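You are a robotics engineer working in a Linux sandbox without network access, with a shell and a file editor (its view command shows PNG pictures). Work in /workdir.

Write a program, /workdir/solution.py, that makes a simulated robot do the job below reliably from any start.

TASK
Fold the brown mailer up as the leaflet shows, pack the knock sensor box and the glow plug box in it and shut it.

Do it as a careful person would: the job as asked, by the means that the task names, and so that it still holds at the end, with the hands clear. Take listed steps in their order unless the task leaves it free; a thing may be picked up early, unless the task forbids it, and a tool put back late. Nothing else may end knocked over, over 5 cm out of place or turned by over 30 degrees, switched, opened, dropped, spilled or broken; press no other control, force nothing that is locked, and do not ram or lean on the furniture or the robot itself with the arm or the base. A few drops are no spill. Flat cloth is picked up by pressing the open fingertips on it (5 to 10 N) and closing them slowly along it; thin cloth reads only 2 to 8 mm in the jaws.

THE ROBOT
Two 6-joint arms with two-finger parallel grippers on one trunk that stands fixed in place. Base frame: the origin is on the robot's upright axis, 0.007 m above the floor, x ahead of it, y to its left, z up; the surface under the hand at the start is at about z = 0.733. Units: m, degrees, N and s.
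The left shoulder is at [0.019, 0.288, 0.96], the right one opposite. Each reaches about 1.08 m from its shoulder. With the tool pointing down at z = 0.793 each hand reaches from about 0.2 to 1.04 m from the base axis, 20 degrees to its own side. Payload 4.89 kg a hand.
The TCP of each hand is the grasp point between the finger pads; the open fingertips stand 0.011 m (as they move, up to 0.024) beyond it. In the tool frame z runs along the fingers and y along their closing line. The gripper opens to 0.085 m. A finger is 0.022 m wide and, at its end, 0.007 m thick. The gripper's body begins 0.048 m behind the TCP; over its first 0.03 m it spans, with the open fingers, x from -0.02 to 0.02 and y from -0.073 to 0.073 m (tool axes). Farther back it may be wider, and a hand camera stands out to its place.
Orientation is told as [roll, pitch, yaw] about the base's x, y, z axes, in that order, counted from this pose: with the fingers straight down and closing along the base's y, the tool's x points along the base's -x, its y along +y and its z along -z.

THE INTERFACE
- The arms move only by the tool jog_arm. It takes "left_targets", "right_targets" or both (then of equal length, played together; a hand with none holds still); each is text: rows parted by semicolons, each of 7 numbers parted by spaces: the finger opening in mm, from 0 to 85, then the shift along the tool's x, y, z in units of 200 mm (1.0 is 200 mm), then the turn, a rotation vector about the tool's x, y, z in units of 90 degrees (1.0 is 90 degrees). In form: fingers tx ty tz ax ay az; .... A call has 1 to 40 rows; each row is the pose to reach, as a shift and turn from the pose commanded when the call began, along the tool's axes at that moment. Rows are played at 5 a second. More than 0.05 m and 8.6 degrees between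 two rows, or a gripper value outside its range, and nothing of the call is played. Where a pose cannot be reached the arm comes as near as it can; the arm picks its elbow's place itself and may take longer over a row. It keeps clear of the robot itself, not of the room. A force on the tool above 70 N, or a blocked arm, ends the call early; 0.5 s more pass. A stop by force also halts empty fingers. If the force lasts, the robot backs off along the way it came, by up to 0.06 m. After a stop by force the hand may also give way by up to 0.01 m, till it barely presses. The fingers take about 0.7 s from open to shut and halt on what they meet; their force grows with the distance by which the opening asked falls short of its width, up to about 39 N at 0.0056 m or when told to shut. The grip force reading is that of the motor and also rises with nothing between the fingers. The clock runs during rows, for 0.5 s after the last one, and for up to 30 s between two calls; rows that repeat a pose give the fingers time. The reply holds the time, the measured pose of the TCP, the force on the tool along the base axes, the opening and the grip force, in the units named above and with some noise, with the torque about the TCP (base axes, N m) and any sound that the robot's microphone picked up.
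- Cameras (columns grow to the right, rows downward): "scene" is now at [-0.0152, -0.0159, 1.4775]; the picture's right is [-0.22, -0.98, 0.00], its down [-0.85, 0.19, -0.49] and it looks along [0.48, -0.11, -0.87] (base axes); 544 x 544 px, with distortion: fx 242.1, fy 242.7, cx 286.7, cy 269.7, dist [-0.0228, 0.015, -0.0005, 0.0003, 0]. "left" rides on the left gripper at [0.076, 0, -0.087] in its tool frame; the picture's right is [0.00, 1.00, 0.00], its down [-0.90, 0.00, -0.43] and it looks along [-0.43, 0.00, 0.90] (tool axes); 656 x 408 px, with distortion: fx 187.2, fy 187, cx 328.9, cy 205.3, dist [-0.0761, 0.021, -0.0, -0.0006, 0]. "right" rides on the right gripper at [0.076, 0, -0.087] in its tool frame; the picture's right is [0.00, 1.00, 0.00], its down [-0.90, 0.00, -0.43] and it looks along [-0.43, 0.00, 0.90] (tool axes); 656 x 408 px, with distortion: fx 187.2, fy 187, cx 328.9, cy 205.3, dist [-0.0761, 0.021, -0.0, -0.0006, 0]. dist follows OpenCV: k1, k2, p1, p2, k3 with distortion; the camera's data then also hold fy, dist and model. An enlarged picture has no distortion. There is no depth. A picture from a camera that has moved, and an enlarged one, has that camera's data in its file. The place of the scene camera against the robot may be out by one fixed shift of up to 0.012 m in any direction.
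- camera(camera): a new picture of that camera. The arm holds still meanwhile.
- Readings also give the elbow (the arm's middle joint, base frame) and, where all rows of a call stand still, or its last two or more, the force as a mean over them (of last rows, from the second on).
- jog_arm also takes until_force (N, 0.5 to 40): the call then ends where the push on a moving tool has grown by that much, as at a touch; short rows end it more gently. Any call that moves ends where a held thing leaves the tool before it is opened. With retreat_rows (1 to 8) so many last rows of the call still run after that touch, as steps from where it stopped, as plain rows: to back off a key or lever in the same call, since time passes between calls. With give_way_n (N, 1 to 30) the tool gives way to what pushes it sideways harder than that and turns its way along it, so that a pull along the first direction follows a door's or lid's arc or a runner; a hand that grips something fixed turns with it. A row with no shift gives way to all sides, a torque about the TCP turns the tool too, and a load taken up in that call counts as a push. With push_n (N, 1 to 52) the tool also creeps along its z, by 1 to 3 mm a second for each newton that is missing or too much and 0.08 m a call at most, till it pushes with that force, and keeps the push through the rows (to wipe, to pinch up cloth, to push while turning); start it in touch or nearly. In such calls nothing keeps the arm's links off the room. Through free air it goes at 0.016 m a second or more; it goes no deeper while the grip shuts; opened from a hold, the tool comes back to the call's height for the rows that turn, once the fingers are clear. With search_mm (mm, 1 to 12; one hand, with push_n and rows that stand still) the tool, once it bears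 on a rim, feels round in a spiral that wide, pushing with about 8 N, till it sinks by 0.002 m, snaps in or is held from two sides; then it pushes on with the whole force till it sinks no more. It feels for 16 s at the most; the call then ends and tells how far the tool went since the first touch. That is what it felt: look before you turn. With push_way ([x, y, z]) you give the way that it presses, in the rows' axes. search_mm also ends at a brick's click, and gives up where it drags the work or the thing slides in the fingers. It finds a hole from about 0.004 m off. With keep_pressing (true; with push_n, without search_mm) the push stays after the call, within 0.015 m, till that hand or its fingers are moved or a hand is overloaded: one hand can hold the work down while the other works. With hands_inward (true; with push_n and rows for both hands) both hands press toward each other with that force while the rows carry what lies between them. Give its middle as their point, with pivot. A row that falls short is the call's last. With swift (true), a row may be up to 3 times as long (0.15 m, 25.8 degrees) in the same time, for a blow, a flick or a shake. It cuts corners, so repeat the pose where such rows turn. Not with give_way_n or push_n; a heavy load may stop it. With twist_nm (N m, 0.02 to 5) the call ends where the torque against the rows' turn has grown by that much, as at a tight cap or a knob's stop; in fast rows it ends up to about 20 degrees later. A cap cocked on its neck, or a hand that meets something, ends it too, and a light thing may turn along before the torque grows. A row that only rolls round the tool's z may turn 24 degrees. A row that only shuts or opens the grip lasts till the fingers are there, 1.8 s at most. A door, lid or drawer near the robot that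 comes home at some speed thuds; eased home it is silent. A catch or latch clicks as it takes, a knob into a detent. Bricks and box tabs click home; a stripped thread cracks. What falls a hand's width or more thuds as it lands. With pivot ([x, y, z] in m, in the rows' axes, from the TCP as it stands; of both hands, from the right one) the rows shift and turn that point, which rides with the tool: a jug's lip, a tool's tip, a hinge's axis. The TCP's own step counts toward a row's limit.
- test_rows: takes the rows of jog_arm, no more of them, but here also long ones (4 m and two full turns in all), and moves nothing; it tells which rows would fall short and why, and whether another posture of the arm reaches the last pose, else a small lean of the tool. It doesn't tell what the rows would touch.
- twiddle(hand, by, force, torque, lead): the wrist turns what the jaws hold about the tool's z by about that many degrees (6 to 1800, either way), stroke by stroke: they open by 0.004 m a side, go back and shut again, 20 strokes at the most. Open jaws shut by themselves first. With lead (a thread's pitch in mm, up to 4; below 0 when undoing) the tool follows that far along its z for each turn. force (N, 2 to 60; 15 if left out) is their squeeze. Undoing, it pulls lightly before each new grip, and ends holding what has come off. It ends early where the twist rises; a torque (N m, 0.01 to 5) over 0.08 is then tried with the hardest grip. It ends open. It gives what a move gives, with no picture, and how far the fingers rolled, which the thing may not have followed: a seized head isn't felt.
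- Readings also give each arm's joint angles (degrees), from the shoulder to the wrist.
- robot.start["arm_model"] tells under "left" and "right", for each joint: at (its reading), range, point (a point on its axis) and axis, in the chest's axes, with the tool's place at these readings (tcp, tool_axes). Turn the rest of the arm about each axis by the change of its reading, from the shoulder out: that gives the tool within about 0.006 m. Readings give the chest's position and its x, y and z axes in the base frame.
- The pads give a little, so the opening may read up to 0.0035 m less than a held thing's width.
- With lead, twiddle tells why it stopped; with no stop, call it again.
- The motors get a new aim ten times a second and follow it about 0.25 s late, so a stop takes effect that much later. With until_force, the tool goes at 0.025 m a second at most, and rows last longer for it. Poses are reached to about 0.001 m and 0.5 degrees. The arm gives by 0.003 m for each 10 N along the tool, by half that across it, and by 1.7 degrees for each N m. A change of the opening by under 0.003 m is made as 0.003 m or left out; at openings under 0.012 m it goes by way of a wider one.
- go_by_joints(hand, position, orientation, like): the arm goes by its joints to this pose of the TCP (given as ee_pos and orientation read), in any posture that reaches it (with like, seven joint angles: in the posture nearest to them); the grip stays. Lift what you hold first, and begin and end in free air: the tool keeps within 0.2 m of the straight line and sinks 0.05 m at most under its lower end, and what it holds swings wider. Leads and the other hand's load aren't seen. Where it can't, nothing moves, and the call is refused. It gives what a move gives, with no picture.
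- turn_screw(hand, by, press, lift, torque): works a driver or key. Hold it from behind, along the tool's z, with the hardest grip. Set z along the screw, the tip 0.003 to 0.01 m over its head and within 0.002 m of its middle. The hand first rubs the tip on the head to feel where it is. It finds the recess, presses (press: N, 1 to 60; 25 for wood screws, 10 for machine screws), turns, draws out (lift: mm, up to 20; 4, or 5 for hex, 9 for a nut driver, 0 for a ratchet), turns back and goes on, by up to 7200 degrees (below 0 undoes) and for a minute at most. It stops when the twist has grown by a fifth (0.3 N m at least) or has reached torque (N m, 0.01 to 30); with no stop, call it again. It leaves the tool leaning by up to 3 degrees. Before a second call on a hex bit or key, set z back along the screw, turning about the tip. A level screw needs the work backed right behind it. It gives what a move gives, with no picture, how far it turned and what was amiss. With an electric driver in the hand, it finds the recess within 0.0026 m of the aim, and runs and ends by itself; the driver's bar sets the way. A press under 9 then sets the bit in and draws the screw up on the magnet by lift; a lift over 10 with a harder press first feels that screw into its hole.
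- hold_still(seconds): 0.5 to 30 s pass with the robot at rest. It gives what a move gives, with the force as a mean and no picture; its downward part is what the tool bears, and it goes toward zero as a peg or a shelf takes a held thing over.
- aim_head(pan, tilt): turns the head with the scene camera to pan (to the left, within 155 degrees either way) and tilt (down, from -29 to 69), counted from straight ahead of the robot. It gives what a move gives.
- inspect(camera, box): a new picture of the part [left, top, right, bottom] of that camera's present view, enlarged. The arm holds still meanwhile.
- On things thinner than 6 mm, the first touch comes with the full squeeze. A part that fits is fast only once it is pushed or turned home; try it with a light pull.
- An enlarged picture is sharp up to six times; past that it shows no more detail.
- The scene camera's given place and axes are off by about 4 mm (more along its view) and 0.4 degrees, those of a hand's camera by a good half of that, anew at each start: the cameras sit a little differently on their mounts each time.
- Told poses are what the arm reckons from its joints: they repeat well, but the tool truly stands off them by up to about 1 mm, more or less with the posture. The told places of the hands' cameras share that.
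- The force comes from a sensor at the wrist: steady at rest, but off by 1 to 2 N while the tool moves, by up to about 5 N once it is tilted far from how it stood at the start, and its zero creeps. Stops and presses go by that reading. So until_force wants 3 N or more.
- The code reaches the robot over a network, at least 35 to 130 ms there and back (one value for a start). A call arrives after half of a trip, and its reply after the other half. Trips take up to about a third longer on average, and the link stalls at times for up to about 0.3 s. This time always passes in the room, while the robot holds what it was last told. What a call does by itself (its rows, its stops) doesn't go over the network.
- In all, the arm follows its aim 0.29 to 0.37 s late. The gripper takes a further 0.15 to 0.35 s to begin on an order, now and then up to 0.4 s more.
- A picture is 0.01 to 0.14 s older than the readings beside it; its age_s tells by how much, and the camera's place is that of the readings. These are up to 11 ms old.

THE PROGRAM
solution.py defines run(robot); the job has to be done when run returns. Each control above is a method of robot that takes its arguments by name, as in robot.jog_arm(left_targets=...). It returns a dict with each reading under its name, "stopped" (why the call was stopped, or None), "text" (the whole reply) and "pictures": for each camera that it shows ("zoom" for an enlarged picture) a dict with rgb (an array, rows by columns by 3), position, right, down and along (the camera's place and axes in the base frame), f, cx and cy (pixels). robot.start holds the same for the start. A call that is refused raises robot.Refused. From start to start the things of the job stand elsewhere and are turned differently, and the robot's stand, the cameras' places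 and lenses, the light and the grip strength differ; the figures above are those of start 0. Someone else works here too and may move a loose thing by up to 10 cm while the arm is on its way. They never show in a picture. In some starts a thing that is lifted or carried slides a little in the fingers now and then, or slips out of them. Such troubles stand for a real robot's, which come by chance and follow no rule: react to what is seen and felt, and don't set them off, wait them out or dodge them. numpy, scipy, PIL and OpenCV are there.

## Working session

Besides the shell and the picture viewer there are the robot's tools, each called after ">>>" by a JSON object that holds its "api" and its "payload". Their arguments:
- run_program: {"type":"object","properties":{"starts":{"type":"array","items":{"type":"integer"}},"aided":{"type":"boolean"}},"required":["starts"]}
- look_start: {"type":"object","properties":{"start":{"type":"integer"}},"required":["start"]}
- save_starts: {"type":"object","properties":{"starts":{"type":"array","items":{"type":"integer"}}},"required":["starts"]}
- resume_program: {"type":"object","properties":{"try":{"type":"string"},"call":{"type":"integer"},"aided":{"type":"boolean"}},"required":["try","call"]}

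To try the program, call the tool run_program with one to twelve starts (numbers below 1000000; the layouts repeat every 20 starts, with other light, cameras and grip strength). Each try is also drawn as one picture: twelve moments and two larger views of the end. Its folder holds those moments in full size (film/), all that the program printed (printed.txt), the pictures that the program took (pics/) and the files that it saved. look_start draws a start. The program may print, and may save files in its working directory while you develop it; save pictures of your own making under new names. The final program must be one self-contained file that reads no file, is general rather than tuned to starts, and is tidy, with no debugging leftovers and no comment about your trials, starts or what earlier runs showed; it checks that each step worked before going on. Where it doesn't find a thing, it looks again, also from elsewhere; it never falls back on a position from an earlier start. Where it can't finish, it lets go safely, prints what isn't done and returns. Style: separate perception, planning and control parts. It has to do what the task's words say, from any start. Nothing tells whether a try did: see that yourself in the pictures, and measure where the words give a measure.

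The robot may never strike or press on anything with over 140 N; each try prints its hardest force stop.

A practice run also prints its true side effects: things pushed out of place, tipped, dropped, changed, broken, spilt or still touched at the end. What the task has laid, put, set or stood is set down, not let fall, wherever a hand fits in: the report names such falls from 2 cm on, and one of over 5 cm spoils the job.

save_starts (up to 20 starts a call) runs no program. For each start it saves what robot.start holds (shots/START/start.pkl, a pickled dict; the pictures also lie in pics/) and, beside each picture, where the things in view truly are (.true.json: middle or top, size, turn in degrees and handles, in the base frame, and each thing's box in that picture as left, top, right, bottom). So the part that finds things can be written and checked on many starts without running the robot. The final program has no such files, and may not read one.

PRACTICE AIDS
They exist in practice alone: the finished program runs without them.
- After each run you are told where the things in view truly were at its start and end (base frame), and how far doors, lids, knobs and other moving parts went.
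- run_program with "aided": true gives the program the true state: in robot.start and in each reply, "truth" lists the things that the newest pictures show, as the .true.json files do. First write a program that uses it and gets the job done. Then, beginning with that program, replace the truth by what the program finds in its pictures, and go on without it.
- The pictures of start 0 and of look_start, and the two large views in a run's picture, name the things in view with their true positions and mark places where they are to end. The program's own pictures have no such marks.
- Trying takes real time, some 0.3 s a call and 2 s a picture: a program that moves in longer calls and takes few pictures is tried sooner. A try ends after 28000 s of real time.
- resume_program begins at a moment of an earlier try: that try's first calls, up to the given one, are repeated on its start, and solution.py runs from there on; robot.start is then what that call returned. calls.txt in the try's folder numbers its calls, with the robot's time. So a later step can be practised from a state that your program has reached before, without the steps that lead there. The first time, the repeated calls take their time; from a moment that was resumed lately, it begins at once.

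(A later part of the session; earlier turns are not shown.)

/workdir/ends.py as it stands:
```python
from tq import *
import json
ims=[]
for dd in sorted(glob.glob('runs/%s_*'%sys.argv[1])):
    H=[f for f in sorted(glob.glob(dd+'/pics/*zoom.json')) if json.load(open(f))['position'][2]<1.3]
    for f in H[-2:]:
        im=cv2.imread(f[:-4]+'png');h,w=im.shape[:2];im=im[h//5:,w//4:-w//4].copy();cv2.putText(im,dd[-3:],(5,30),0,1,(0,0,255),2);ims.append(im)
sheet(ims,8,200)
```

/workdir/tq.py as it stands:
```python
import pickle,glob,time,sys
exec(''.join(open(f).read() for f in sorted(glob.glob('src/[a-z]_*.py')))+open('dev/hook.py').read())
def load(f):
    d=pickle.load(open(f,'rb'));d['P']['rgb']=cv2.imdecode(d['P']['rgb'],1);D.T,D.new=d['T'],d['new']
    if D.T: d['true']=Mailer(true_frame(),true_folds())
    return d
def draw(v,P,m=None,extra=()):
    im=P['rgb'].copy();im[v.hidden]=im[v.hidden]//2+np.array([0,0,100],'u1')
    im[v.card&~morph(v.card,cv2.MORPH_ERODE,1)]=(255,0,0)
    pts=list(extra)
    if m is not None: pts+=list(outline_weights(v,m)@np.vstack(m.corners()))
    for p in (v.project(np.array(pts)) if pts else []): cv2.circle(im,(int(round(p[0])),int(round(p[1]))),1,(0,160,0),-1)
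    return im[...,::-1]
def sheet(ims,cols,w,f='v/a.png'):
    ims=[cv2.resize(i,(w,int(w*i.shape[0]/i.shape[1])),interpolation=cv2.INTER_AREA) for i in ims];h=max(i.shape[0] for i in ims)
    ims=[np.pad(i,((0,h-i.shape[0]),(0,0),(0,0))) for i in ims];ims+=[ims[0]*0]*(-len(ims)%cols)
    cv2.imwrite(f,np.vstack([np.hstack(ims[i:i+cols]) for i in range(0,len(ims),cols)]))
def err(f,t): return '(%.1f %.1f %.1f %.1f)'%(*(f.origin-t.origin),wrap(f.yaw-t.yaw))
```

>>> {"api": "run_program", "payload": {"starts": [120,121,122,123,124,125,126,127,128,129], "aided": false}}

```text
start 120: the program ran to its end; ended at 792 s after 397 calls; force stops 0; side effects: none; picture: runs/069_start120/film.png
truly, at the start (base frame, m): brown mailer middle [0.509, -0.042, 0.743], turned -157.0 degrees; knock sensor box middle [0.483, -0.344, 0.75], turned -44.0 degrees; brown mailer inside top [0.511, -0.046, 0.744], turned -157.0 degrees; glow plug box middle [0.629, 0.207, 0.752], turned 34.0 degrees; brown mailer tuck flap middle [0.608, -0.279, 0.743], turned to -0.0 degrees (shut 90.0, open 0.0); caliper pad middle [0.575, -0.578, 0.789], turned 87.0 degrees; caliper pad middle [0.512, -0.574, 0.789], turned -93.0 degrees; pad holder middle [0.544, -0.576, 0.753], turned -93.0 degrees; brown mailer lid middle [0.576, -0.203, 0.743], turned to -0.0 degrees (shut 90.0, open 0.0); brown mailer right lid wing middle [0.484, -0.242, 0.743], turned to 0.0 degrees (shut 90.0, open 0.0); brown mailer left lid wing middle [0.669, -0.165, 0.743], turned to 0.0 degrees (shut 90.0, open 0.0); brown mailer left front ear middle [0.577, 0.08, 0.743], turned to -0.0 degrees (shut 90.0, open 0.0); brown mailer front wall middle [0.475, 0.039, 0.743], turned to 0.0 degrees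 (shut 90.0, open 0.0); brown mailer back wall middle [0.543, -0.123, 0.743], turned to -0.0 degrees (shut 90.0, open 0.0); brown mailer left outer wall middle [0.62, 0.004, 0.743], turned to -0.0 degrees (shut 90.0, open 0.0); brown mailer left wall top middle [0.652, 0.018, 0.743], turned to 0.0 degrees (shut 90.0, open 0.0)
truly, at the end (base frame, m): brown mailer middle [0.509, -0.101, 0.743], turned -90.0 degrees; knock sensor box middle [0.525, -0.103, 0.753], turned 90.0 degrees; brown mailer inside top [0.513, -0.101, 0.744], turned -90.0 degrees; glow plug box middle [0.485, -0.098, 0.755], turned -90.0 degrees; lift table pump lever middle [0.697, 0.567, 1.018], turned to -0.0 degrees (shut 0.0, open 28.0); brown mailer right wall top middle [0.509, -0.186, 0.806], turned to 89.8 degrees (shut 90.0, open 0.0); caliper pad middle [0.512, -0.574, 0.789], turned -93.0 degrees; brown mailer right front ear middle [0.477, -0.186, 0.773], turned to 89.5 degrees (shut 90.0, open 0.0); brown mailer right outer wall middle [0.509, -0.19, 0.775], turned to 89.6 degrees (shut 90.0, open 0.0); caliper pad middle [0.575, -0.578, 0.789], turned 87.0 degrees; brown mailer right lid wing middle [0.51, -0.177, 0.781], turned to 93.6 degrees (shut 90.0, open 0.0); brown mailer right inner wall middle [0.509, -0.182, 0.775], turned to 89.5 degrees (shut 90.0, open 0.0); pad holder middle [0.544, -0.576, 0.753], turned -93.0 degrees; brown mailer right back ear middle [0.54, -0.186, 0.773], turned to 89.5 degrees (shut 90.0, open 0.0); brown mailer lid middle [0.509, -0.101, 0.804], turned to 90.9 degrees (shut 90.0, open 0.0); brown mailer front wall middle [0.452, -0.101, 0.774], turned to 89.2 degrees (shut 90.0, open 0.0)
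truly, parts that move: brown mailer tuck flap turns from 90 (shut) to 0 (open) degrees: -0 at the start, -0.1 to 105.9 on the way, 88.7 at the end; brown mailer lid turns from 90 (shut) to 0 (open) degrees: -0 at the start, -75.5 to 90.9 on the way, 90.9 at the end; brown mailer right lid wing turns from 90 (shut) to 0 (open) degrees: 0 at the start, -1.5 to 158.9 on the way, 93.6 at the end; brown mailer left lid wing turns from 90 (shut) to 0 (open) degrees: 0 at the start, -0.2 to 160.1 on the way, 94.3 at the end; brown mailer left front ear turns from 90 (shut) to 0 (open) degrees: -0 at the start, -78.9 to 146.8 on the way, 89.5 at the end; brown mailer front wall turns from 90 (shut) to 0 (open) degrees: 0 at the start, 0 to 161.8 on the way, 89.2 at the end; brown mailer back wall turns from 90 (shut) to 0 (open) degrees: -0 at the start, -0 to 122.5 on the way, 91.1 at the end; brown mailer left outer wall turns from 90 (shut) to 0 (open) degrees: -0 at the start, -0 to 90.4 on the way, 89.6 at the end
The mailer is folded, packed and shut.

start 121: the program ran to its end; ended at 764 s after 395 calls; force stops 0; side effects: none; picture: runs/069_start121/film.png
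truly, at the start (base frame, m): brown mailer middle [0.396, 0.028, 0.751], turned -88.0 degrees; knock sensor box middle [0.561, -0.322, 0.759], turned -127.0 degrees; brown mailer inside top [0.4, 0.028, 0.753], turned -88.0 degrees; glow plug box middle [0.612, 0.285, 0.76], turned -60.0 degrees; brown mailer left lid wing middle [0.567, 0.133, 0.751], turned to 0.0 degrees (shut 90.0, open 0.0); brown mailer right inner wall middle [0.401, -0.161, 0.751], turned to 0.0 degrees (shut 90.0, open 0.0); brown mailer right back ear middle [0.486, -0.08, 0.751], turned to 0.0 degrees (shut 90.0, open 0.0); brown mailer right wall top middle [0.4, -0.127, 0.751], turned to 0.0 degrees (shut 90.0, open 0.0); brown mailer right lid wing middle [0.573, -0.067, 0.751], turned to 0.0 degrees (shut 90.0, open 0.0); lift table pump lever middle [0.633, 0.655, 1.026], turned to -0.0 degrees (shut 0.0, open 28.0); brown mailer right outer wall middle [0.399, -0.092, 0.751], turned to -0.0 degrees (shut 90.0, open 0.0); brown mailer left back ear middle [0.479, 0.14, 0.751], turned to 0.0 degrees (shut 90.0, open 0.0); brown mailer left inner wall middle [0.39, 0.217, 0.751], turned to 0.0 degrees (shut 90.0, open 0.0); brown mailer left wall top middle [0.391, 0.182, 0.751], turned to 0.0 degrees (shut 90.0, open 0.0); brown mailer back wall middle [0.484, 0.03, 0.751], turned to -0.0 degrees (shut 90.0, open 0.0); brown mailer left outer wall middle [0.392, 0.148, 0.751], turned to -0.0 degrees (shut 90.0, open 0.0)
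truly, at the end (base frame, m): brown mailer middle [0.478, -0.002, 0.751], turned -90.0 degrees; knock sensor box middle [0.492, -0.002, 0.762], turned -87.0 degrees; brown mailer inside top [0.482, -0.002, 0.753], turned -90.0 degrees; glow plug box middle [0.453, -0.004, 0.763], turned -89.0 degrees; caliper pad middle [0.445, -0.481, 0.797], turned 83.0 degrees; caliper pad middle [0.381, -0.473, 0.797], turned -97.0 degrees; pad holder middle [0.413, -0.477, 0.762], turned -97.0 degrees; lift table pump lever middle [0.633, 0.655, 1.026], turned to -0.0 degrees (shut 0.0, open 28.0); brown mailer right wall top middle [0.478, -0.087, 0.814], turned to 90.3 degrees (shut 90.0, open 0.0); brown mailer left wall top middle [0.477, 0.083, 0.814], turned to 89.0 degrees (shut 90.0, open 0.0); leaflet middle [0.773, -0.489, 0.882], turned -97.0 degrees; brown mailer right outer wall middle [0.478, -0.09, 0.783], turned to 89.6 degrees (shut 90.0, open 0.0); brown mailer right front ear middle [0.446, -0.087, 0.782], turned to 89.5 degrees (shut 90.0, open 0.0); brown mailer left outer wall middle [0.477, 0.087, 0.783], turned to 89.6 degrees (shut 90.0, open 0.0); brown mailer left front ear middle [0.445, 0.083, 0.782], turned to 89.5 degrees (shut 90.0, open 0.0); brown mailer right inner wall middle [0.478, -0.083, 0.783], turned to 89.0 degrees (shut 90.0, open 0.0)
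truly, parts that move: brown mailer left lid wing turns from 90 (shut) to 0 (open) degrees: 0 at the start, 0 to 160.9 on the way, 94.8 at the end; brown mailer right inner wall turns from 90 (shut) to 0 (open) degrees: 0 at the start, 0 to 136.4 on the way, 89 at the end; brown mailer right back ear turns from 90 (shut) to 0 (open) degrees: 0 at the start, -78.8 to 149.4 on the way, 89.5 at the end; brown mailer right wall top turns from 90 (shut) to 0 (open) degrees: 0 at the start, -3 to 91.7 on the way, 90.3 at the end; brown mailer right lid wing turns from 90 (shut) to 0 (open) degrees: 0 at the start, -1.6 to 159.1 on the way, 93.6 at the end; lift table pump lever turns from 0 (shut) to 28 (open) degrees: -0 at the start, -0 to -0 on the way, -0 at the end; brown mailer right outer wall turns from 90 (shut) to 0 (open) degrees: -0 at the start, -0 to 90.4 on the way, 89.6 at the end; brown mailer left back ear turns from 90 (shut) to 0 (open) degrees: 0 at the start, -78.8 to 145.7 on the way, 89.5 at the end
Trying to pack the glow plug box: the glow plug box is not between the fingers.
The mailer is folded, packed and shut.

start 122: the program ran to its end; ended at 821 s after 428 calls; force stops 1, the hardest at 70 N; side effects: none; picture: runs/069_start122/film.png
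truly, at the start (base frame, m): brown mailer middle [0.435, -0.027, 0.749], turned -122.0 degrees; knock sensor box middle [0.472, -0.336, 0.757], turned -69.0 degrees; brown mailer inside top [0.438, -0.029, 0.751], turned -122.0 degrees; glow plug box middle [0.497, 0.257, 0.758], turned 68.0 degrees; caliper pad middle [0.474, -0.481, 0.795], turned 91.0 degrees; brown mailer right lid wing middle [0.529, -0.205, 0.749], turned to 0.0 degrees (shut 90.0, open 0.0); caliper pad middle [0.41, -0.481, 0.795], turned -89.0 degrees; pad holder middle [0.442, -0.481, 0.76], turned -89.0 degrees; leaflet middle [0.8, -0.446, 0.88], turned -89.0 degrees; brown mailer right back ear middle [0.449, -0.166, 0.749], turned to 0.0 degrees (shut 90.0, open 0.0); brown mailer tuck flap middle [0.652, -0.164, 0.749], turned to -0.0 degrees (shut 90.0, open 0.0); brown mailer lid middle [0.582, -0.12, 0.749], turned to -0.0 degrees (shut 90.0, open 0.0); brown mailer left inner wall middle [0.536, 0.133, 0.749], turned to 0.0 degrees (shut 90.0, open 0.0); leaflet middle [0.806, 0.0, 0.88], turned -90.0 degrees; brown mailer back wall middle [0.509, -0.074, 0.749], turned to -0.0 degrees (shut 90.0, open 0.0); brown mailer left wall top middle [0.517, 0.104, 0.749], turned to 0.0 degrees (shut 90.0, open 0.0)
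truly, at the end (base frame, m): brown mailer middle [0.461, 0.0, 0.749], turned -91.0 degrees; brown mailer inside top [0.465, 0.0, 0.751], turned -91.0 degrees; glow plug box middle [0.437, 0.003, 0.761], turned 88.0 degrees; lift table pump lever middle [0.513, 0.67, 1.024], turned to -0.0 degrees (shut 0.0, open 28.0); caliper pad middle [0.41, -0.481, 0.795], turned -89.0 degrees; caliper pad middle [0.474, -0.481, 0.795], turned 91.0 degrees; pad holder middle [0.442, -0.481, 0.76], turned -89.0 degrees; brown mailer right wall top middle [0.46, -0.086, 0.812], turned to 89.8 degrees (shut 90.0, open 0.0); brown mailer left wall top middle [0.462, 0.085, 0.812], turned to 92.9 degrees (shut 90.0, open 0.0); brown mailer right outer wall middle [0.46, -0.089, 0.781], turned to 89.6 degrees (shut 90.0, open 0.0); brown mailer left outer wall middle [0.463, 0.088, 0.781], turned to 89.6 degrees (shut 90.0, open 0.0); brown mailer right inner wall middle [0.46, -0.082, 0.781], turned to 89.6 degrees (shut 90.0, open 0.0); brown mailer left inner wall middle [0.462, 0.081, 0.781], turned to 86.5 degrees (shut 90.0, open 0.0); brown mailer right lid wing middle [0.461, -0.076, 0.787], turned to 93.5 degrees (shut 90.0, open 0.0); brown mailer left lid wing middle [0.463, 0.075, 0.787], turned to 94.5 degrees (shut 90.0, open 0.0); brown mailer right back ear middle [0.49, -0.086, 0.779], turned to 89.5 degrees (shut 90.0, open 0.0)
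truly, parts that move: brown mailer right lid wing turns from 90 (shut) to 0 (open) degrees: 0 at the start, -1 to 159.2 on the way, 93.5 at the end; brown mailer right back ear turns from 90 (shut) to 0 (open) degrees: 0 at the start, -78.8 to 145.7 on the way, 89.5 at the end; brown mailer tuck flap turns from 90 (shut) to 0 (open) degrees: -0 at the start, -0.1 to 107.7 on the way, 88.3 at the end; brown mailer lid turns from 90 (shut) to 0 (open) degrees: -0 at the start, -77.4 to 91.3 on the way, 91.3 at the end; brown mailer left inner wall turns from 90 (shut) to 0 (open) degrees: 0 at the start, 0 to 134.4 on the way, 86.5 at the end; brown mailer back wall turns from 90 (shut) to 0 (open) degrees: -0 at the start, -0 to 122.5 on the way, 91.1 at the end; brown mailer left wall top turns from 90 (shut) to 0 (open) degrees: 0 at the start, -3.1 to 94.6 on the way, 92.9 at the end; lift table pump lever turns from 0 (shut) to 28 (open) degrees: -0 at the start, -0 to -0 on the way, -0 at the end
Trying to lift the tuck: stopped in row 14 (left hand): the force on the tool passed its limit at 70 N (the readings are from after the stop); the commanded pose is now the measured one.
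The mailer is folded, packed and shut.

start 123: the program ran to its end; ended at 777 s after 374 calls; force stops 0; side effects: none; picture: runs/069_start123/film.png
truly, at the start (base frame, m): brown mailer middle [0.533, 0.097, 0.739], turned -52.0 degrees; knock sensor box middle [0.542, -0.254, 0.746], turned -136.0 degrees; brown mailer inside top [0.536, 0.1, 0.74], turned -52.0 degrees; glow plug box middle [0.482, 0.349, 0.748], turned 38.0 degrees; brown mailer left lid wing middle [0.609, 0.284, 0.739], turned to 0.0 degrees (shut 90.0, open 0.0); brown mailer right front ear middle [0.532, -0.043, 0.739], turned to -0.0 degrees (shut 90.0, open 0.0); brown mailer left back ear middle [0.534, 0.237, 0.739], turned to 0.0 degrees (shut 90.0, open 0.0); brown mailer right wall top middle [0.628, -0.025, 0.739], turned to 0.0 degrees (shut 90.0, open 0.0); brown mailer right inner wall middle [0.649, -0.052, 0.739], turned to 0.0 degrees (shut 90.0, open 0.0); brown mailer right outer wall middle [0.607, 0.003, 0.739], turned to -0.0 degrees (shut 90.0, open 0.0); brown mailer lid middle [0.67, 0.205, 0.739], turned to -0.0 degrees (shut 90.0, open 0.0); brown mailer tuck flap middle [0.736, 0.256, 0.739], turned to -0.0 degrees (shut 90.0, open 0.0); brown mailer front wall middle [0.464, 0.043, 0.739], turned to 0.0 degrees (shut 90.0, open 0.0); brown mailer back wall middle [0.602, 0.152, 0.739], turned to -0.0 degrees (shut 90.0, open 0.0); brown mailer left wall top middle [0.438, 0.219, 0.739], turned to 0.0 degrees (shut 90.0, open 0.0); brown mailer left outer wall middle [0.459, 0.192, 0.739], turned to -0.0 degrees (shut 90.0, open 0.0)
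truly, at the end (base frame, m): brown mailer middle [0.508, 0.099, 0.739], turned -90.0 degrees; knock sensor box middle [0.525, 0.1, 0.749], turned -90.0 degrees; brown mailer inside top [0.512, 0.099, 0.74], turned -90.0 degrees; glow plug box middle [0.485, 0.098, 0.751], turned -90.0 degrees; caliper pad middle [0.585, -0.376, 0.785], turned -87.0 degrees; brown mailer left wall top middle [0.509, 0.185, 0.802], turned to 89.7 degrees (shut 90.0, open 0.0); caliper pad middle [0.649, -0.373, 0.785], turned 93.0 degrees; pad holder middle [0.617, -0.375, 0.749], turned -87.0 degrees; brown mailer left front ear middle [0.477, 0.184, 0.769], turned to 89.5 degrees (shut 90.0, open 0.0); brown mailer left outer wall middle [0.509, 0.188, 0.771], turned to 89.6 degrees (shut 90.0, open 0.0); brown mailer left lid wing middle [0.509, 0.175, 0.776], turned to 94.4 degrees (shut 90.0, open 0.0); brown mailer left inner wall middle [0.509, 0.181, 0.771], turned to 89.6 degrees (shut 90.0, open 0.0); brown mailer left back ear middle [0.539, 0.184, 0.768], turned to 89.5 degrees (shut 90.0, open 0.0); brown mailer lid middle [0.509, 0.099, 0.8], turned to 91.2 degrees (shut 90.0, open 0.0); brown mailer front wall middle [0.452, 0.099, 0.77], turned to 89.2 degrees (shut 90.0, open 0.0); brown mailer tuck flap middle [0.455, 0.099, 0.769], turned to 88.4 degrees (shut 90.0, open 0.0)
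truly, parts that move: brown mailer left lid wing turns from 90 (shut) to 0 (open) degrees: 0 at the start, -1.7 to 160.5 on the way, 94.4 at the end; brown mailer right front ear turns from 90 (shut) to 0 (open) degrees: -0 at the start, -78.9 to 148.8 on the way, 89.5 at the end; brown mailer left back ear turns from 90 (shut) to 0 (open) degrees: 0 at the start, -78.8 to 147 on the way, 89.5 at the end; brown mailer right wall top turns from 90 (shut) to 0 (open) degrees: 0 at the start, -3.1 to 90.2 on the way, 88.8 at the end; brown mailer right inner wall turns from 90 (shut) to 0 (open) degrees: 0 at the start, 0 to 135.3 on the way, 90.6 at the end; brown mailer right outer wall turns from 90 (shut) to 0 (open) degrees: -0 at the start, -0 to 90.4 on the way, 89.6 at the end; brown mailer lid turns from 90 (shut) to 0 (open) degrees: -0 at the start, -76.1 to 91.2 on the way, 91.2 at the end; brown mailer tuck flap turns from 90 (shut) to 0 (open) degrees: -0 at the start, -0 to 108.4 on the way, 88.4 at the end
The mailer is folded, packed and shut.

start 124: the program ran to its end; ended at 731 s after 362 calls; force stops 0; side effects: none; picture: runs/069_start124/film.png
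truly, at the start (base frame, m): brown mailer middle [0.486, -0.109, 0.748], turned -76.0 degrees; knock sensor box middle [0.513, -0.382, 0.755], turned 170.0 degrees; brown mailer inside top [0.49, -0.108, 0.749], turned -76.0 degrees; glow plug box middle [0.542, 0.242, 0.757], turned -169.0 degrees; brown mailer right inner wall middle [0.533, -0.292, 0.748], turned to 0.0 degrees (shut 90.0, open 0.0); brown mailer right wall top middle [0.524, -0.259, 0.748], turned to 0.0 degrees (shut 90.0, open 0.0); brown mailer right front ear middle [0.429, -0.237, 0.748], turned to -0.0 degrees (shut 90.0, open 0.0); brown mailer right outer wall middle [0.516, -0.225, 0.748], turned to -0.0 degrees (shut 90.0, open 0.0); caliper pad middle [0.455, -0.574, 0.794], turned -92.0 degrees; caliper pad middle [0.519, -0.576, 0.794], turned 88.0 degrees; brown mailer left inner wall middle [0.439, 0.074, 0.748], turned to 0.0 degrees (shut 90.0, open 0.0); brown mailer left back ear middle [0.542, 0.019, 0.748], turned to 0.0 degrees (shut 90.0, open 0.0); pad holder middle [0.487, -0.575, 0.758], turned -92.0 degrees; brown mailer left wall top middle [0.447, 0.041, 0.748], turned to 0.0 degrees (shut 90.0, open 0.0); brown mailer left lid wing middle [0.63, 0.031, 0.748], turned to 0.0 degrees (shut 90.0, open 0.0); brown mailer left outer wall middle [0.456, 0.007, 0.748], turned to -0.0 degrees (shut 90.0, open 0.0)
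truly, at the end (base frame, m): brown mailer middle [0.502, -0.102, 0.748], turned -89.0 degrees; knock sensor box middle [0.517, -0.105, 0.758], turned -89.0 degrees; brown mailer inside top [0.506, -0.102, 0.749], turned -89.0 degrees; glow plug box middle [0.478, -0.108, 0.76], turned 91.0 degrees; lift table pump lever middle [0.609, 0.572, 1.023], turned to -0.0 degrees (shut 0.0, open 28.0); caliper pad middle [0.455, -0.574, 0.794], turned -92.0 degrees; brown mailer right wall top middle [0.504, -0.188, 0.811], turned to 91.4 degrees (shut 90.0, open 0.0); caliper pad middle [0.519, -0.576, 0.794], turned 88.0 degrees; brown mailer right front ear middle [0.472, -0.188, 0.778], turned to 89.5 degrees (shut 90.0, open 0.0); pad holder middle [0.487, -0.575, 0.758], turned -92.0 degrees; brown mailer right outer wall middle [0.504, -0.191, 0.78], turned to 89.6 degrees (shut 90.0, open 0.0); brown mailer right lid wing middle [0.504, -0.178, 0.786], turned to 94.5 degrees (shut 90.0, open 0.0); brown mailer right inner wall middle [0.503, -0.184, 0.78], turned to 87.9 degrees (shut 90.0, open 0.0); brown mailer right back ear middle [0.534, -0.187, 0.777], turned to 89.5 degrees (shut 90.0, open 0.0); brown mailer lid middle [0.503, -0.102, 0.809], turned to 91.0 degrees (shut 90.0, open 0.0); brown mailer front wall middle [0.445, -0.103, 0.779], turned to 89.3 degrees (shut 90.0, open 0.0)
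truly, parts that move: brown mailer right inner wall turns from 90 (shut) to 0 (open) degrees: 0 at the start, 0 to 132.8 on the way, 87.9 at the end; brown mailer right wall top turns from 90 (shut) to 0 (open) degrees: 0 at the start, -3.4 to 92.9 on the way, 91.4 at the end; brown mailer right front ear turns from 90 (shut) to 0 (open) degrees: -0 at the start, -78.9 to 146.9 on the way, 89.5 at the end; brown mailer right outer wall turns from 90 (shut) to 0 (open) degrees: -0 at the start, -0 to 90.4 on the way, 89.6 at the end; brown mailer left inner wall turns from 90 (shut) to 0 (open) degrees: 0 at the start, 0 to 136.8 on the way, 89.7 at the end; brown mailer left back ear turns from 90 (shut) to 0 (open) degrees: 0 at the start, -78.8 to 149.5 on the way, 89.5 at the end; brown mailer left wall top turns from 90 (shut) to 0 (open) degrees: 0 at the start, -3.2 to 91.1 on the way, 89.6 at the end; brown mailer left lid wing turns from 90 (shut) to 0 (open) degrees: 0 at the start, -0.4 to 161.8 on the way, 95.2 at the end
The mailer is folded, packed and shut.

start 125: the program ran to its end; ended at 802 s after 408 calls; force stops 0; side effects: none; picture: runs/069_start125/film.png
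truly, at the start (base frame, m): brown mailer middle [0.481, -0.026, 0.738], turned -155.0 degrees; knock sensor box middle [0.373, -0.275, 0.746], turned 6.0 degrees; brown mailer inside top [0.482, -0.03, 0.74], turned -155.0 degrees; glow plug box middle [0.483, 0.246, 0.747], turned 129.0 degrees; brown mailer right lid wing middle [0.462, -0.227, 0.738], turned to 0.0 degrees (shut 90.0, open 0.0); brown mailer lid middle [0.553, -0.185, 0.738], turned to -0.0 degrees (shut 90.0, open 0.0); brown mailer tuck flap middle [0.588, -0.26, 0.738], turned to -0.0 degrees (shut 90.0, open 0.0); brown mailer left front ear middle [0.545, 0.098, 0.738], turned to -0.0 degrees (shut 90.0, open 0.0); brown mailer right back ear middle [0.417, -0.151, 0.738], turned to 0.0 degrees (shut 90.0, open 0.0); brown mailer back wall middle [0.517, -0.106, 0.738], turned to -0.0 degrees (shut 90.0, open 0.0); brown mailer front wall middle [0.444, 0.053, 0.738], turned to 0.0 degrees (shut 90.0, open 0.0); brown mailer left lid wing middle [0.645, -0.144, 0.738], turned to 0.0 degrees (shut 90.0, open 0.0); brown mailer left outer wall middle [0.59, 0.024, 0.738], turned to -0.0 degrees (shut 90.0, open 0.0); brown mailer left wall top middle [0.622, 0.038, 0.738], turned to 0.0 degrees (shut 90.0, open 0.0); brown mailer left inner wall middle [0.653, 0.052, 0.738], turned to 0.0 degrees (shut 90.0, open 0.0); caliper pad middle [0.508, -0.511, 0.784], turned 90.0 degrees
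truly, at the end (base frame, m): brown mailer middle [0.487, -0.038, 0.738], turned -90.0 degrees; knock sensor box middle [0.501, -0.042, 0.749], turned 90.0 degrees; brown mailer inside top [0.491, -0.038, 0.74], turned -90.0 degrees; glow plug box middle [0.462, -0.038, 0.75], turned 89.0 degrees; lift table pump lever middle [0.557, 0.639, 1.013], turned to -0.0 degrees (shut 0.0, open 28.0); caliper pad middle [0.444, -0.512, 0.784], turned -90.0 degrees; caliper pad middle [0.508, -0.511, 0.784], turned 90.0 degrees; pad holder middle [0.476, -0.511, 0.749], turned -90.0 degrees; brown mailer right wall top middle [0.486, -0.123, 0.801], turned to 89.6 degrees (shut 90.0, open 0.0); brown mailer right outer wall middle [0.486, -0.127, 0.77], turned to 89.6 degrees (shut 90.0, open 0.0); brown mailer right front ear middle [0.454, -0.123, 0.769], turned to 89.5 degrees (shut 90.0, open 0.0); brown mailer right lid wing middle [0.487, -0.114, 0.776], turned to 92.8 degrees (shut 90.0, open 0.0); brown mailer right inner wall middle [0.486, -0.119, 0.77], turned to 89.7 degrees (shut 90.0, open 0.0); brown mailer right back ear middle [0.517, -0.123, 0.768], turned to 89.5 degrees (shut 90.0, open 0.0); lift table release valve middle [0.677, 0.677, 0.832], turned to -0.0 degrees (shut 0.0, open 90.0)
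truly, parts that move: brown mailer right lid wing turns from 90 (shut) to 0 (open) degrees: 0 at the start, -1.1 to 159 on the way, 92.8 at the end; brown mailer lid turns from 90 (shut) to 0 (open) degrees: -0 at the start, -76.8 to 91.2 on the way, 91.2 at the end; brown mailer tuck flap turns from 90 (shut) to 0 (open) degrees: -0 at the start, -0 to 105.9 on the way, 88.4 at the end; brown mailer left front ear turns from 90 (shut) to 0 (open) degrees: -0 at the start, -78.9 to 146.9 on the way, 89.5 at the end; brown mailer right back ear turns from 90 (shut) to 0 (open) degrees: 0 at the start, -78.8 to 145.9 on the way, 89.5 at the end; brown mailer back wall turns from 90 (shut) to 0 (open) degrees: -0 at the start, -0 to 122.4 on the way, 91.2 at the end; brown mailer front wall turns from 90 (shut) to 0 (open) degrees: 0 at the start, 0 to 161.9 on the way, 89.2 at the end; brown mailer left lid wing turns from 90 (shut) to 0 (open) degrees: 0 at the start, 0 to 157.6 on the way, 92.5 at the end
The mailer is folded, packed and shut.

start 126: the program ran to its end; ended at 722 s after 356 calls; force stops 0; side effects: none; picture: runs/069_start126/film.png
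truly, at the start (base frame, m): brown mailer middle [0.53, -0.1, 0.735], turned -87.0 degrees; knock sensor box middle [0.659, -0.297, 0.742], turned 53.0 degrees; brown mailer inside top [0.534, -0.099, 0.736], turned -87.0 degrees; glow plug box middle [0.696, 0.119, 0.744], turned 123.0 degrees; brown mailer right inner wall middle [0.54, -0.288, 0.735], turned to 0.0 degrees (shut 90.0, open 0.0); brown mailer right wall top middle [0.538, -0.254, 0.735], turned to 0.0 degrees (shut 90.0, open 0.0); brown mailer right outer wall middle [0.536, -0.219, 0.735], turned to -0.0 degrees (shut 90.0, open 0.0); brown mailer right front ear middle [0.449, -0.214, 0.735], turned to -0.0 degrees (shut 90.0, open 0.0); brown mailer right back ear middle [0.622, -0.205, 0.735], turned to 0.0 degrees (shut 90.0, open 0.0); brown mailer left inner wall middle [0.52, 0.089, 0.735], turned to 0.0 degrees (shut 90.0, open 0.0); brown mailer front wall middle [0.442, -0.104, 0.735], turned to 0.0 degrees (shut 90.0, open 0.0); brown mailer right lid wing middle [0.71, -0.191, 0.735], turned to 0.0 degrees (shut 90.0, open 0.0); brown mailer back wall middle [0.618, -0.095, 0.735], turned to -0.0 degrees (shut 90.0, open 0.0); brown mailer left wall top middle [0.522, 0.055, 0.735], turned to 0.0 degrees (shut 90.0, open 0.0); caliper pad middle [0.572, -0.547, 0.781], turned -89.0 degrees; brown mailer left back ear middle [0.611, 0.015, 0.735], turned to 0.0 degrees (shut 90.0, open 0.0)
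truly, at the end (base frame, m): brown mailer middle [0.499, -0.064, 0.735], turned -89.0 degrees; knock sensor box middle [0.516, -0.062, 0.745], turned 93.0 degrees; brown mailer inside top [0.503, -0.064, 0.736], turned -89.0 degrees; glow plug box middle [0.475, -0.064, 0.747], turned 91.0 degrees; lift table pump lever middle [0.666, 0.605, 1.009], turned to -0.0 degrees (shut 0.0, open 28.0); caliper pad middle [0.572, -0.547, 0.781], turned -89.0 degrees; brown mailer right wall top middle [0.501, -0.149, 0.798], turned to 89.7 degrees (shut 90.0, open 0.0); caliper pad middle [0.636, -0.546, 0.781], turned 91.0 degrees; brown mailer right front ear middle [0.469, -0.149, 0.765], turned to 89.5 degrees (shut 90.0, open 0.0); brown mailer right outer wall middle [0.501, -0.152, 0.766], turned to 89.6 degrees (shut 90.0, open 0.0); pad holder middle [0.604, -0.546, 0.745], turned -89.0 degrees; brown mailer right lid wing middle [0.501, -0.139, 0.773], turned to 93.4 degrees (shut 90.0, open 0.0); brown mailer right inner wall middle [0.501, -0.145, 0.767], turned to 89.6 degrees (shut 90.0, open 0.0); brown mailer right back ear middle [0.532, -0.148, 0.764], turned to 89.5 degrees (shut 90.0, open 0.0); brown mailer lid middle [0.5, -0.064, 0.796], turned to 90.7 degrees (shut 90.0, open 0.0)
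truly, parts that move: brown mailer right inner wall turns from 90 (shut) to 0 (open) degrees: 0 at the start, 0 to 135.5 on the way, 89.6 at the end; brown mailer right wall top turns from 90 (shut) to 0 (open) degrees: 0 at the start, -3.2 to 91.2 on the way, 89.7 at the end; brown mailer right outer wall turns from 90 (shut) to 0 (open) degrees: -0 at the start, -0 to 90.4 on the way, 89.6 at the end; brown mailer right front ear turns from 90 (shut) to 0 (open) degrees: -0 at the start, -78.9 to 147.1 on the way, 89.5 at the end; brown mailer right back ear turns from 90 (shut) to 0 (open) degrees: 0 at the start, -78.8 to 148.9 on the way, 89.5 at the end; brown mailer left inner wall turns from 90 (shut) to 0 (open) degrees: 0 at the start, 0 to 137.2 on the way, 88.6 at the end; brown mailer front wall turns from 90 (shut) to 0 (open) degrees: 0 at the start, 0 to 162 on the way, 89.2 at the end; brown mailer right lid wing turns from 90 (shut) to 0 (open) degrees: 0 at the start, -1.9 to 159 on the way, 93.4 at the end
Trying to lay the blank square: the glow plug box is not between the fingers.
The mailer is folded, packed and shut.

start 127: the program ran to its end; ended at 867 s after 405 calls; force stops 0; side effects: none; picture: runs/069_start127/film.png
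truly, at the start (base frame, m): brown mailer middle [0.728, 0.071, 0.737], turned -37.0 degrees; knock sensor box middle [0.793, -0.299, 0.744], turned -10.0 degrees; brown mailer inside top [0.731, 0.074, 0.738], turned -37.0 degrees; glow plug box middle [0.61, 0.31, 0.746], turned -40.0 degrees; brown mailer left lid wing middle [0.753, 0.271, 0.737], turned to 0.0 degrees (shut 90.0, open 0.0); brown mailer left back ear middle [0.692, 0.207, 0.737], turned to 0.0 degrees (shut 90.0, open 0.0); brown mailer left inner wall middle [0.577, 0.185, 0.737], turned to 0.0 degrees (shut 90.0, open 0.0); brown mailer left wall top middle [0.604, 0.164, 0.737], turned to 0.0 degrees (shut 90.0, open 0.0); brown mailer left outer wall middle [0.632, 0.143, 0.737], turned to -0.0 degrees (shut 90.0, open 0.0); brown mailer lid middle [0.833, 0.211, 0.737], turned to -0.0 degrees (shut 90.0, open 0.0); brown mailer back wall middle [0.781, 0.142, 0.737], turned to -0.0 degrees (shut 90.0, open 0.0); brown mailer tuck flap middle [0.883, 0.277, 0.737], turned to -0.0 degrees (shut 90.0, open 0.0); brown mailer left front ear middle [0.588, 0.068, 0.737], turned to -0.0 degrees (shut 90.0, open 0.0); brown mailer front wall middle [0.676, 0.001, 0.737], turned to 0.0 degrees (shut 90.0, open 0.0); brown mailer right front ear middle [0.764, -0.064, 0.737], turned to -0.0 degrees (shut 90.0, open 0.0); brown mailer right lid wing middle [0.913, 0.151, 0.737], turned to 0.0 degrees (shut 90.0, open 0.0)
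truly, at the end (base frame, m): brown mailer middle [0.642, 0.045, 0.737], turned -90.0 degrees; knock sensor box middle [0.66, 0.033, 0.747], turned 92.0 degrees; brown mailer inside top [0.646, 0.045, 0.738], turned -90.0 degrees; glow plug box middle [0.62, 0.041, 0.749], turned -90.0 degrees; brown mailer left wall top middle [0.643, 0.13, 0.8], turned to 89.8 degrees (shut 90.0, open 0.0); brown mailer left front ear middle [0.611, 0.13, 0.767], turned to 89.5 degrees (shut 90.0, open 0.0)
truly, parts that move: brown mailer left lid wing turns from 90 (shut) to 0 (open) degrees: 0 at the start, -1.1 to 160.8 on the way, 94.7 at the end; brown mailer left back ear turns from 90 (shut) to 0 (open) degrees: 0 at the start, -78.8 to 150.3 on the way, 89.5 at the end; brown mailer left inner wall turns from 90 (shut) to 0 (open) degrees: 0 at the start, 0 to 136.4 on the way, 89.5 at the end; brown mailer left wall top turns from 90 (shut) to 0 (open) degrees: 0 at the start, -3 to 91.5 on the way, 89.8 at the end; brown mailer left outer wall turns from 90 (shut) to 0 (open) degrees: -0 at the start, -0 to 90.4 on the way, 89.6 at the end; brown mailer lid turns from 90 (shut) to 0 (open) degrees: -0 at the start, -75.8 to 91.5 on the way, 91.5 at the end; brown mailer back wall turns from 90 (shut) to 0 (open) degrees: -0 at the start, -0 to 123.3 on the way, 90.6 at the end; brown mailer tuck flap turns from 90 (shut) to 0 (open) degrees: -0 at the start, -0 to 113.1 on the way, 88.1 at the end
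Trying to shut the lid: the lid stands open.
The mailer is folded, packed and shut.

start 128: the program ran to its end; ended at 759 s after 378 calls; force stops 0; side effects: none; picture: runs/069_start128/film.png
truly, at the start (base frame, m): brown mailer middle [0.509, -0.02, 0.74], turned -66.0 degrees; knock sensor box middle [0.393, -0.31, 0.747], turned 142.0 degrees; brown mailer inside top [0.513, -0.019, 0.741], turned -66.0 degrees; glow plug box middle [0.465, 0.264, 0.748], turned -14.0 degrees; brown mailer left lid wing middle [0.628, 0.142, 0.739], turned to 0.0 degrees (shut 90.0, open 0.0); brown mailer left back ear middle [0.544, 0.115, 0.739], turned to 0.0 degrees (shut 90.0, open 0.0); lift table pump lever middle [0.647, 0.595, 1.014], turned to -0.0 degrees (shut 0.0, open 28.0); brown mailer right inner wall middle [0.586, -0.193, 0.739], turned to 0.0 degrees (shut 90.0, open 0.0); brown mailer tuck flap middle [0.744, 0.084, 0.739], turned to -0.0 degrees (shut 90.0, open 0.0); brown mailer right wall top middle [0.572, -0.162, 0.739], turned to 0.0 degrees (shut 90.0, open 0.0); brown mailer lid middle [0.668, 0.051, 0.739], turned to 0.0 degrees (shut 90.0, open 0.0); brown mailer left inner wall middle [0.432, 0.153, 0.74], turned to -0.0 degrees (shut 90.0, open 0.0); brown mailer right outer wall middle [0.558, -0.13, 0.739], turned to -0.0 degrees (shut 90.0, open 0.0); brown mailer left wall top middle [0.446, 0.121, 0.74], turned to -0.0 degrees (shut 90.0, open 0.0); brown mailer left outer wall middle [0.46, 0.089, 0.74], turned to -0.0 degrees (shut 90.0, open 0.0); brown mailer right back ear middle [0.633, -0.085, 0.739], turned to 0.0 degrees (shut 90.0, open 0.0)
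truly, at the end (base frame, m): brown mailer middle [0.492, -0.061, 0.739], turned -91.0 degrees; brown mailer inside top [0.496, -0.061, 0.741], turned -91.0 degrees; glow plug box middle [0.466, -0.057, 0.751], turned -92.0 degrees; lift table pump lever middle [0.647, 0.595, 1.014], turned to -0.0 degrees (shut 0.0, open 28.0); caliper pad middle [0.409, -0.536, 0.785], turned -96.0 degrees; caliper pad middle [0.473, -0.543, 0.785], turned 84.0 degrees; pad holder middle [0.441, -0.54, 0.75], turned -96.0 degrees; brown mailer right wall top middle [0.49, -0.147, 0.803], turned to 90.0 degrees (shut 90.0, open 0.0); brown mailer right front ear middle [0.459, -0.146, 0.77], turned to 89.5 degrees (shut 90.0, open 0.0); brown mailer right outer wall middle [0.49, -0.15, 0.771], turned to 89.6 degrees (shut 90.0, open 0.0); brown mailer right lid wing middle [0.491, -0.137, 0.777], turned to 93.7 degrees (shut 90.0, open 0.0); brown mailer right inner wall middle [0.49, -0.143, 0.772], turned to 89.3 degrees (shut 90.0, open 0.0); brown mailer right back ear middle [0.521, -0.147, 0.769], turned to 89.5 degrees (shut 90.0, open 0.0); brown mailer lid middle [0.492, -0.061, 0.8], turned to 91.0 degrees (shut 90.0, open 0.0)
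truly, parts that move: brown mailer left lid wing turns from 90 (shut) to 0 (open) degrees: 0 at the start, -0.7 to 159.4 on the way, 94.2 at the end; brown mailer left back ear turns from 90 (shut) to 0 (open) degrees: 0 at the start, -78.8 to 147.5 on the way, 89.5 at the end; lift table pump lever turns from 0 (shut) to 28 (open) degrees: -0 at the start, -0 to -0 on the way, -0 at the end; brown mailer right inner wall turns from 90 (shut) to 0 (open) degrees: 0 at the start, 0 to 136.2 on the way, 89.3 at the end; brown mailer tuck flap turns from 90 (shut) to 0 (open) degrees: -0 at the start, -0.1 to 106.1 on the way, 88.6 at the end; brown mailer right wall top turns from 90 (shut) to 0 (open) degrees: 0 at the start, -3.2 to 91.6 on the way, 90 at the end; brown mailer lid turns from 90 (shut) to 0 (open) degrees: 0 at the start, -76 to 91 on the way, 91 at the end; brown mailer left inner wall turns from 90 (shut) to 0 (open) degrees: -0 at the start, -0 to 137.9 on the way, 88.3 at the end
The mailer is folded, packed and shut.

start 129: the program ran to its end; ended at 747 s after 361 calls; force stops 0; side effects: none; picture: runs/069_start129/film.png
truly, at the start (base frame, m): brown mailer middle [0.519, 0.032, 0.732], turned -81.0 degrees; knock sensor box middle [0.517, -0.268, 0.74], turned 13.0 degrees; brown mailer inside top [0.523, 0.033, 0.734], turned -81.0 degrees; glow plug box middle [0.469, 0.327, 0.741], turned 121.0 degrees; caliper pad middle [0.563, -0.451, 0.778], turned 88.0 degrees; brown mailer right inner wall middle [0.547, -0.155, 0.732], turned to 0.0 degrees (shut 90.0, open 0.0); brown mailer right wall top middle [0.542, -0.121, 0.732], turned to 0.0 degrees (shut 90.0, open 0.0); caliper pad middle [0.499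, -0.449, 0.778], turned -92.0 degrees; pad holder middle [0.531, -0.45, 0.743], turned -92.0 degrees; brown mailer right back ear middle [0.621, -0.064, 0.732], turned to 0.0 degrees (shut 90.0, open 0.0); brown mailer right outer wall middle [0.537, -0.087, 0.732], turned to -0.0 degrees (shut 90.0, open 0.0); leaflet middle [0.891, -0.432, 0.864], turned -92.0 degrees; brown mailer left inner wall middle [0.49, 0.219, 0.732], turned to 0.0 degrees (shut 90.0, open 0.0); brown mailer left wall top middle [0.495, 0.185, 0.732], turned to 0.0 degrees (shut 90.0, open 0.0); brown mailer left outer wall middle [0.5, 0.151, 0.732], turned to -0.0 degrees (shut 90.0, open 0.0); brown mailer right lid wing middle [0.707, -0.041, 0.732], turned to 0.0 degrees (shut 90.0, open 0.0)
truly, at the end (base frame, m): brown mailer middle [0.499, 0.02, 0.732], turned -89.0 degrees; knock sensor box middle [0.515, 0.02, 0.743], turned 91.0 degrees; brown mailer inside top [0.503, 0.02, 0.734], turned -89.0 degrees; glow plug box middle [0.476, 0.02, 0.744], turned 91.0 degrees; caliper pad middle [0.499, -0.449, 0.778], turned -92.0 degrees; caliper pad middle [0.563, -0.451, 0.778], turned 88.0 degrees; pad holder middle [0.531, -0.45, 0.743], turned -92.0 degrees; lift table pump lever middle [0.656, 0.696, 1.007], turned to -0.0 degrees (shut 0.0, open 28.0); brown mailer left wall top middle [0.498, 0.105, 0.795], turned to 92.0 degrees (shut 90.0, open 0.0); brown mailer left front ear middle [0.466, 0.105, 0.763], turned to 89.5 degrees (shut 90.0, open 0.0); brown mailer left outer wall middle [0.498, 0.109, 0.764], turned to 89.6 degrees (shut 90.0, open 0.0); brown mailer left inner wall middle [0.498, 0.102, 0.764], turned to 87.4 degrees (shut 90.0, open 0.0); brown mailer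 left lid wing middle [0.499, 0.096, 0.77], turned to 93.8 degrees (shut 90.0, open 0.0); brown mailer left back ear middle [0.529, 0.106, 0.762], turned to 89.5 degrees (shut 90.0, open 0.0); brown mailer right wall top middle [0.501, -0.065, 0.795], turned to 91.5 degrees (shut 90.0, open 0.0)
truly, parts that move: brown mailer right inner wall turns from 90 (shut) to 0 (open) degrees: 0 at the start, 0 to 133.5 on the way, 87.8 at the end; brown mailer right wall top turns from 90 (shut) to 0 (open) degrees: 0 at the start, -2.9 to 93 on the way, 91.5 at the end; brown mailer right back ear turns from 90 (shut) to 0 (open) degrees: 0 at the start, -78.8 to 147.6 on the way, 89.5 at the end; brown mailer right outer wall turns from 90 (shut) to 0 (open) degrees: -0 at the start, -0 to 90.4 on the way, 89.6 at the end; brown mailer left inner wall turns from 90 (shut) to 0 (open) degrees: 0 at the start, 0 to 135.7 on the way, 87.4 at the end; brown mailer left wall top turns from 90 (shut) to 0 (open) degrees: 0 at the start, -3 to 93.3 on the way, 92 at the end; brown mailer left outer wall turns from 90 (shut) to 0 (open) degrees: -0 at the start, -0 to 90.4 on the way, 89.6 at the end; brown mailer right lid wing turns from 90 (shut) to 0 (open) degrees: 0 at the start, -1.5 to 159.9 on the way, 94.1 at the end
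Trying to pack the knock sensor box: the knock sensor box slipped out.
The mailer is folded, packed and shut.
```

```bash
cd /workdir; python3 ends.py 069
```

```text
(no output)
```

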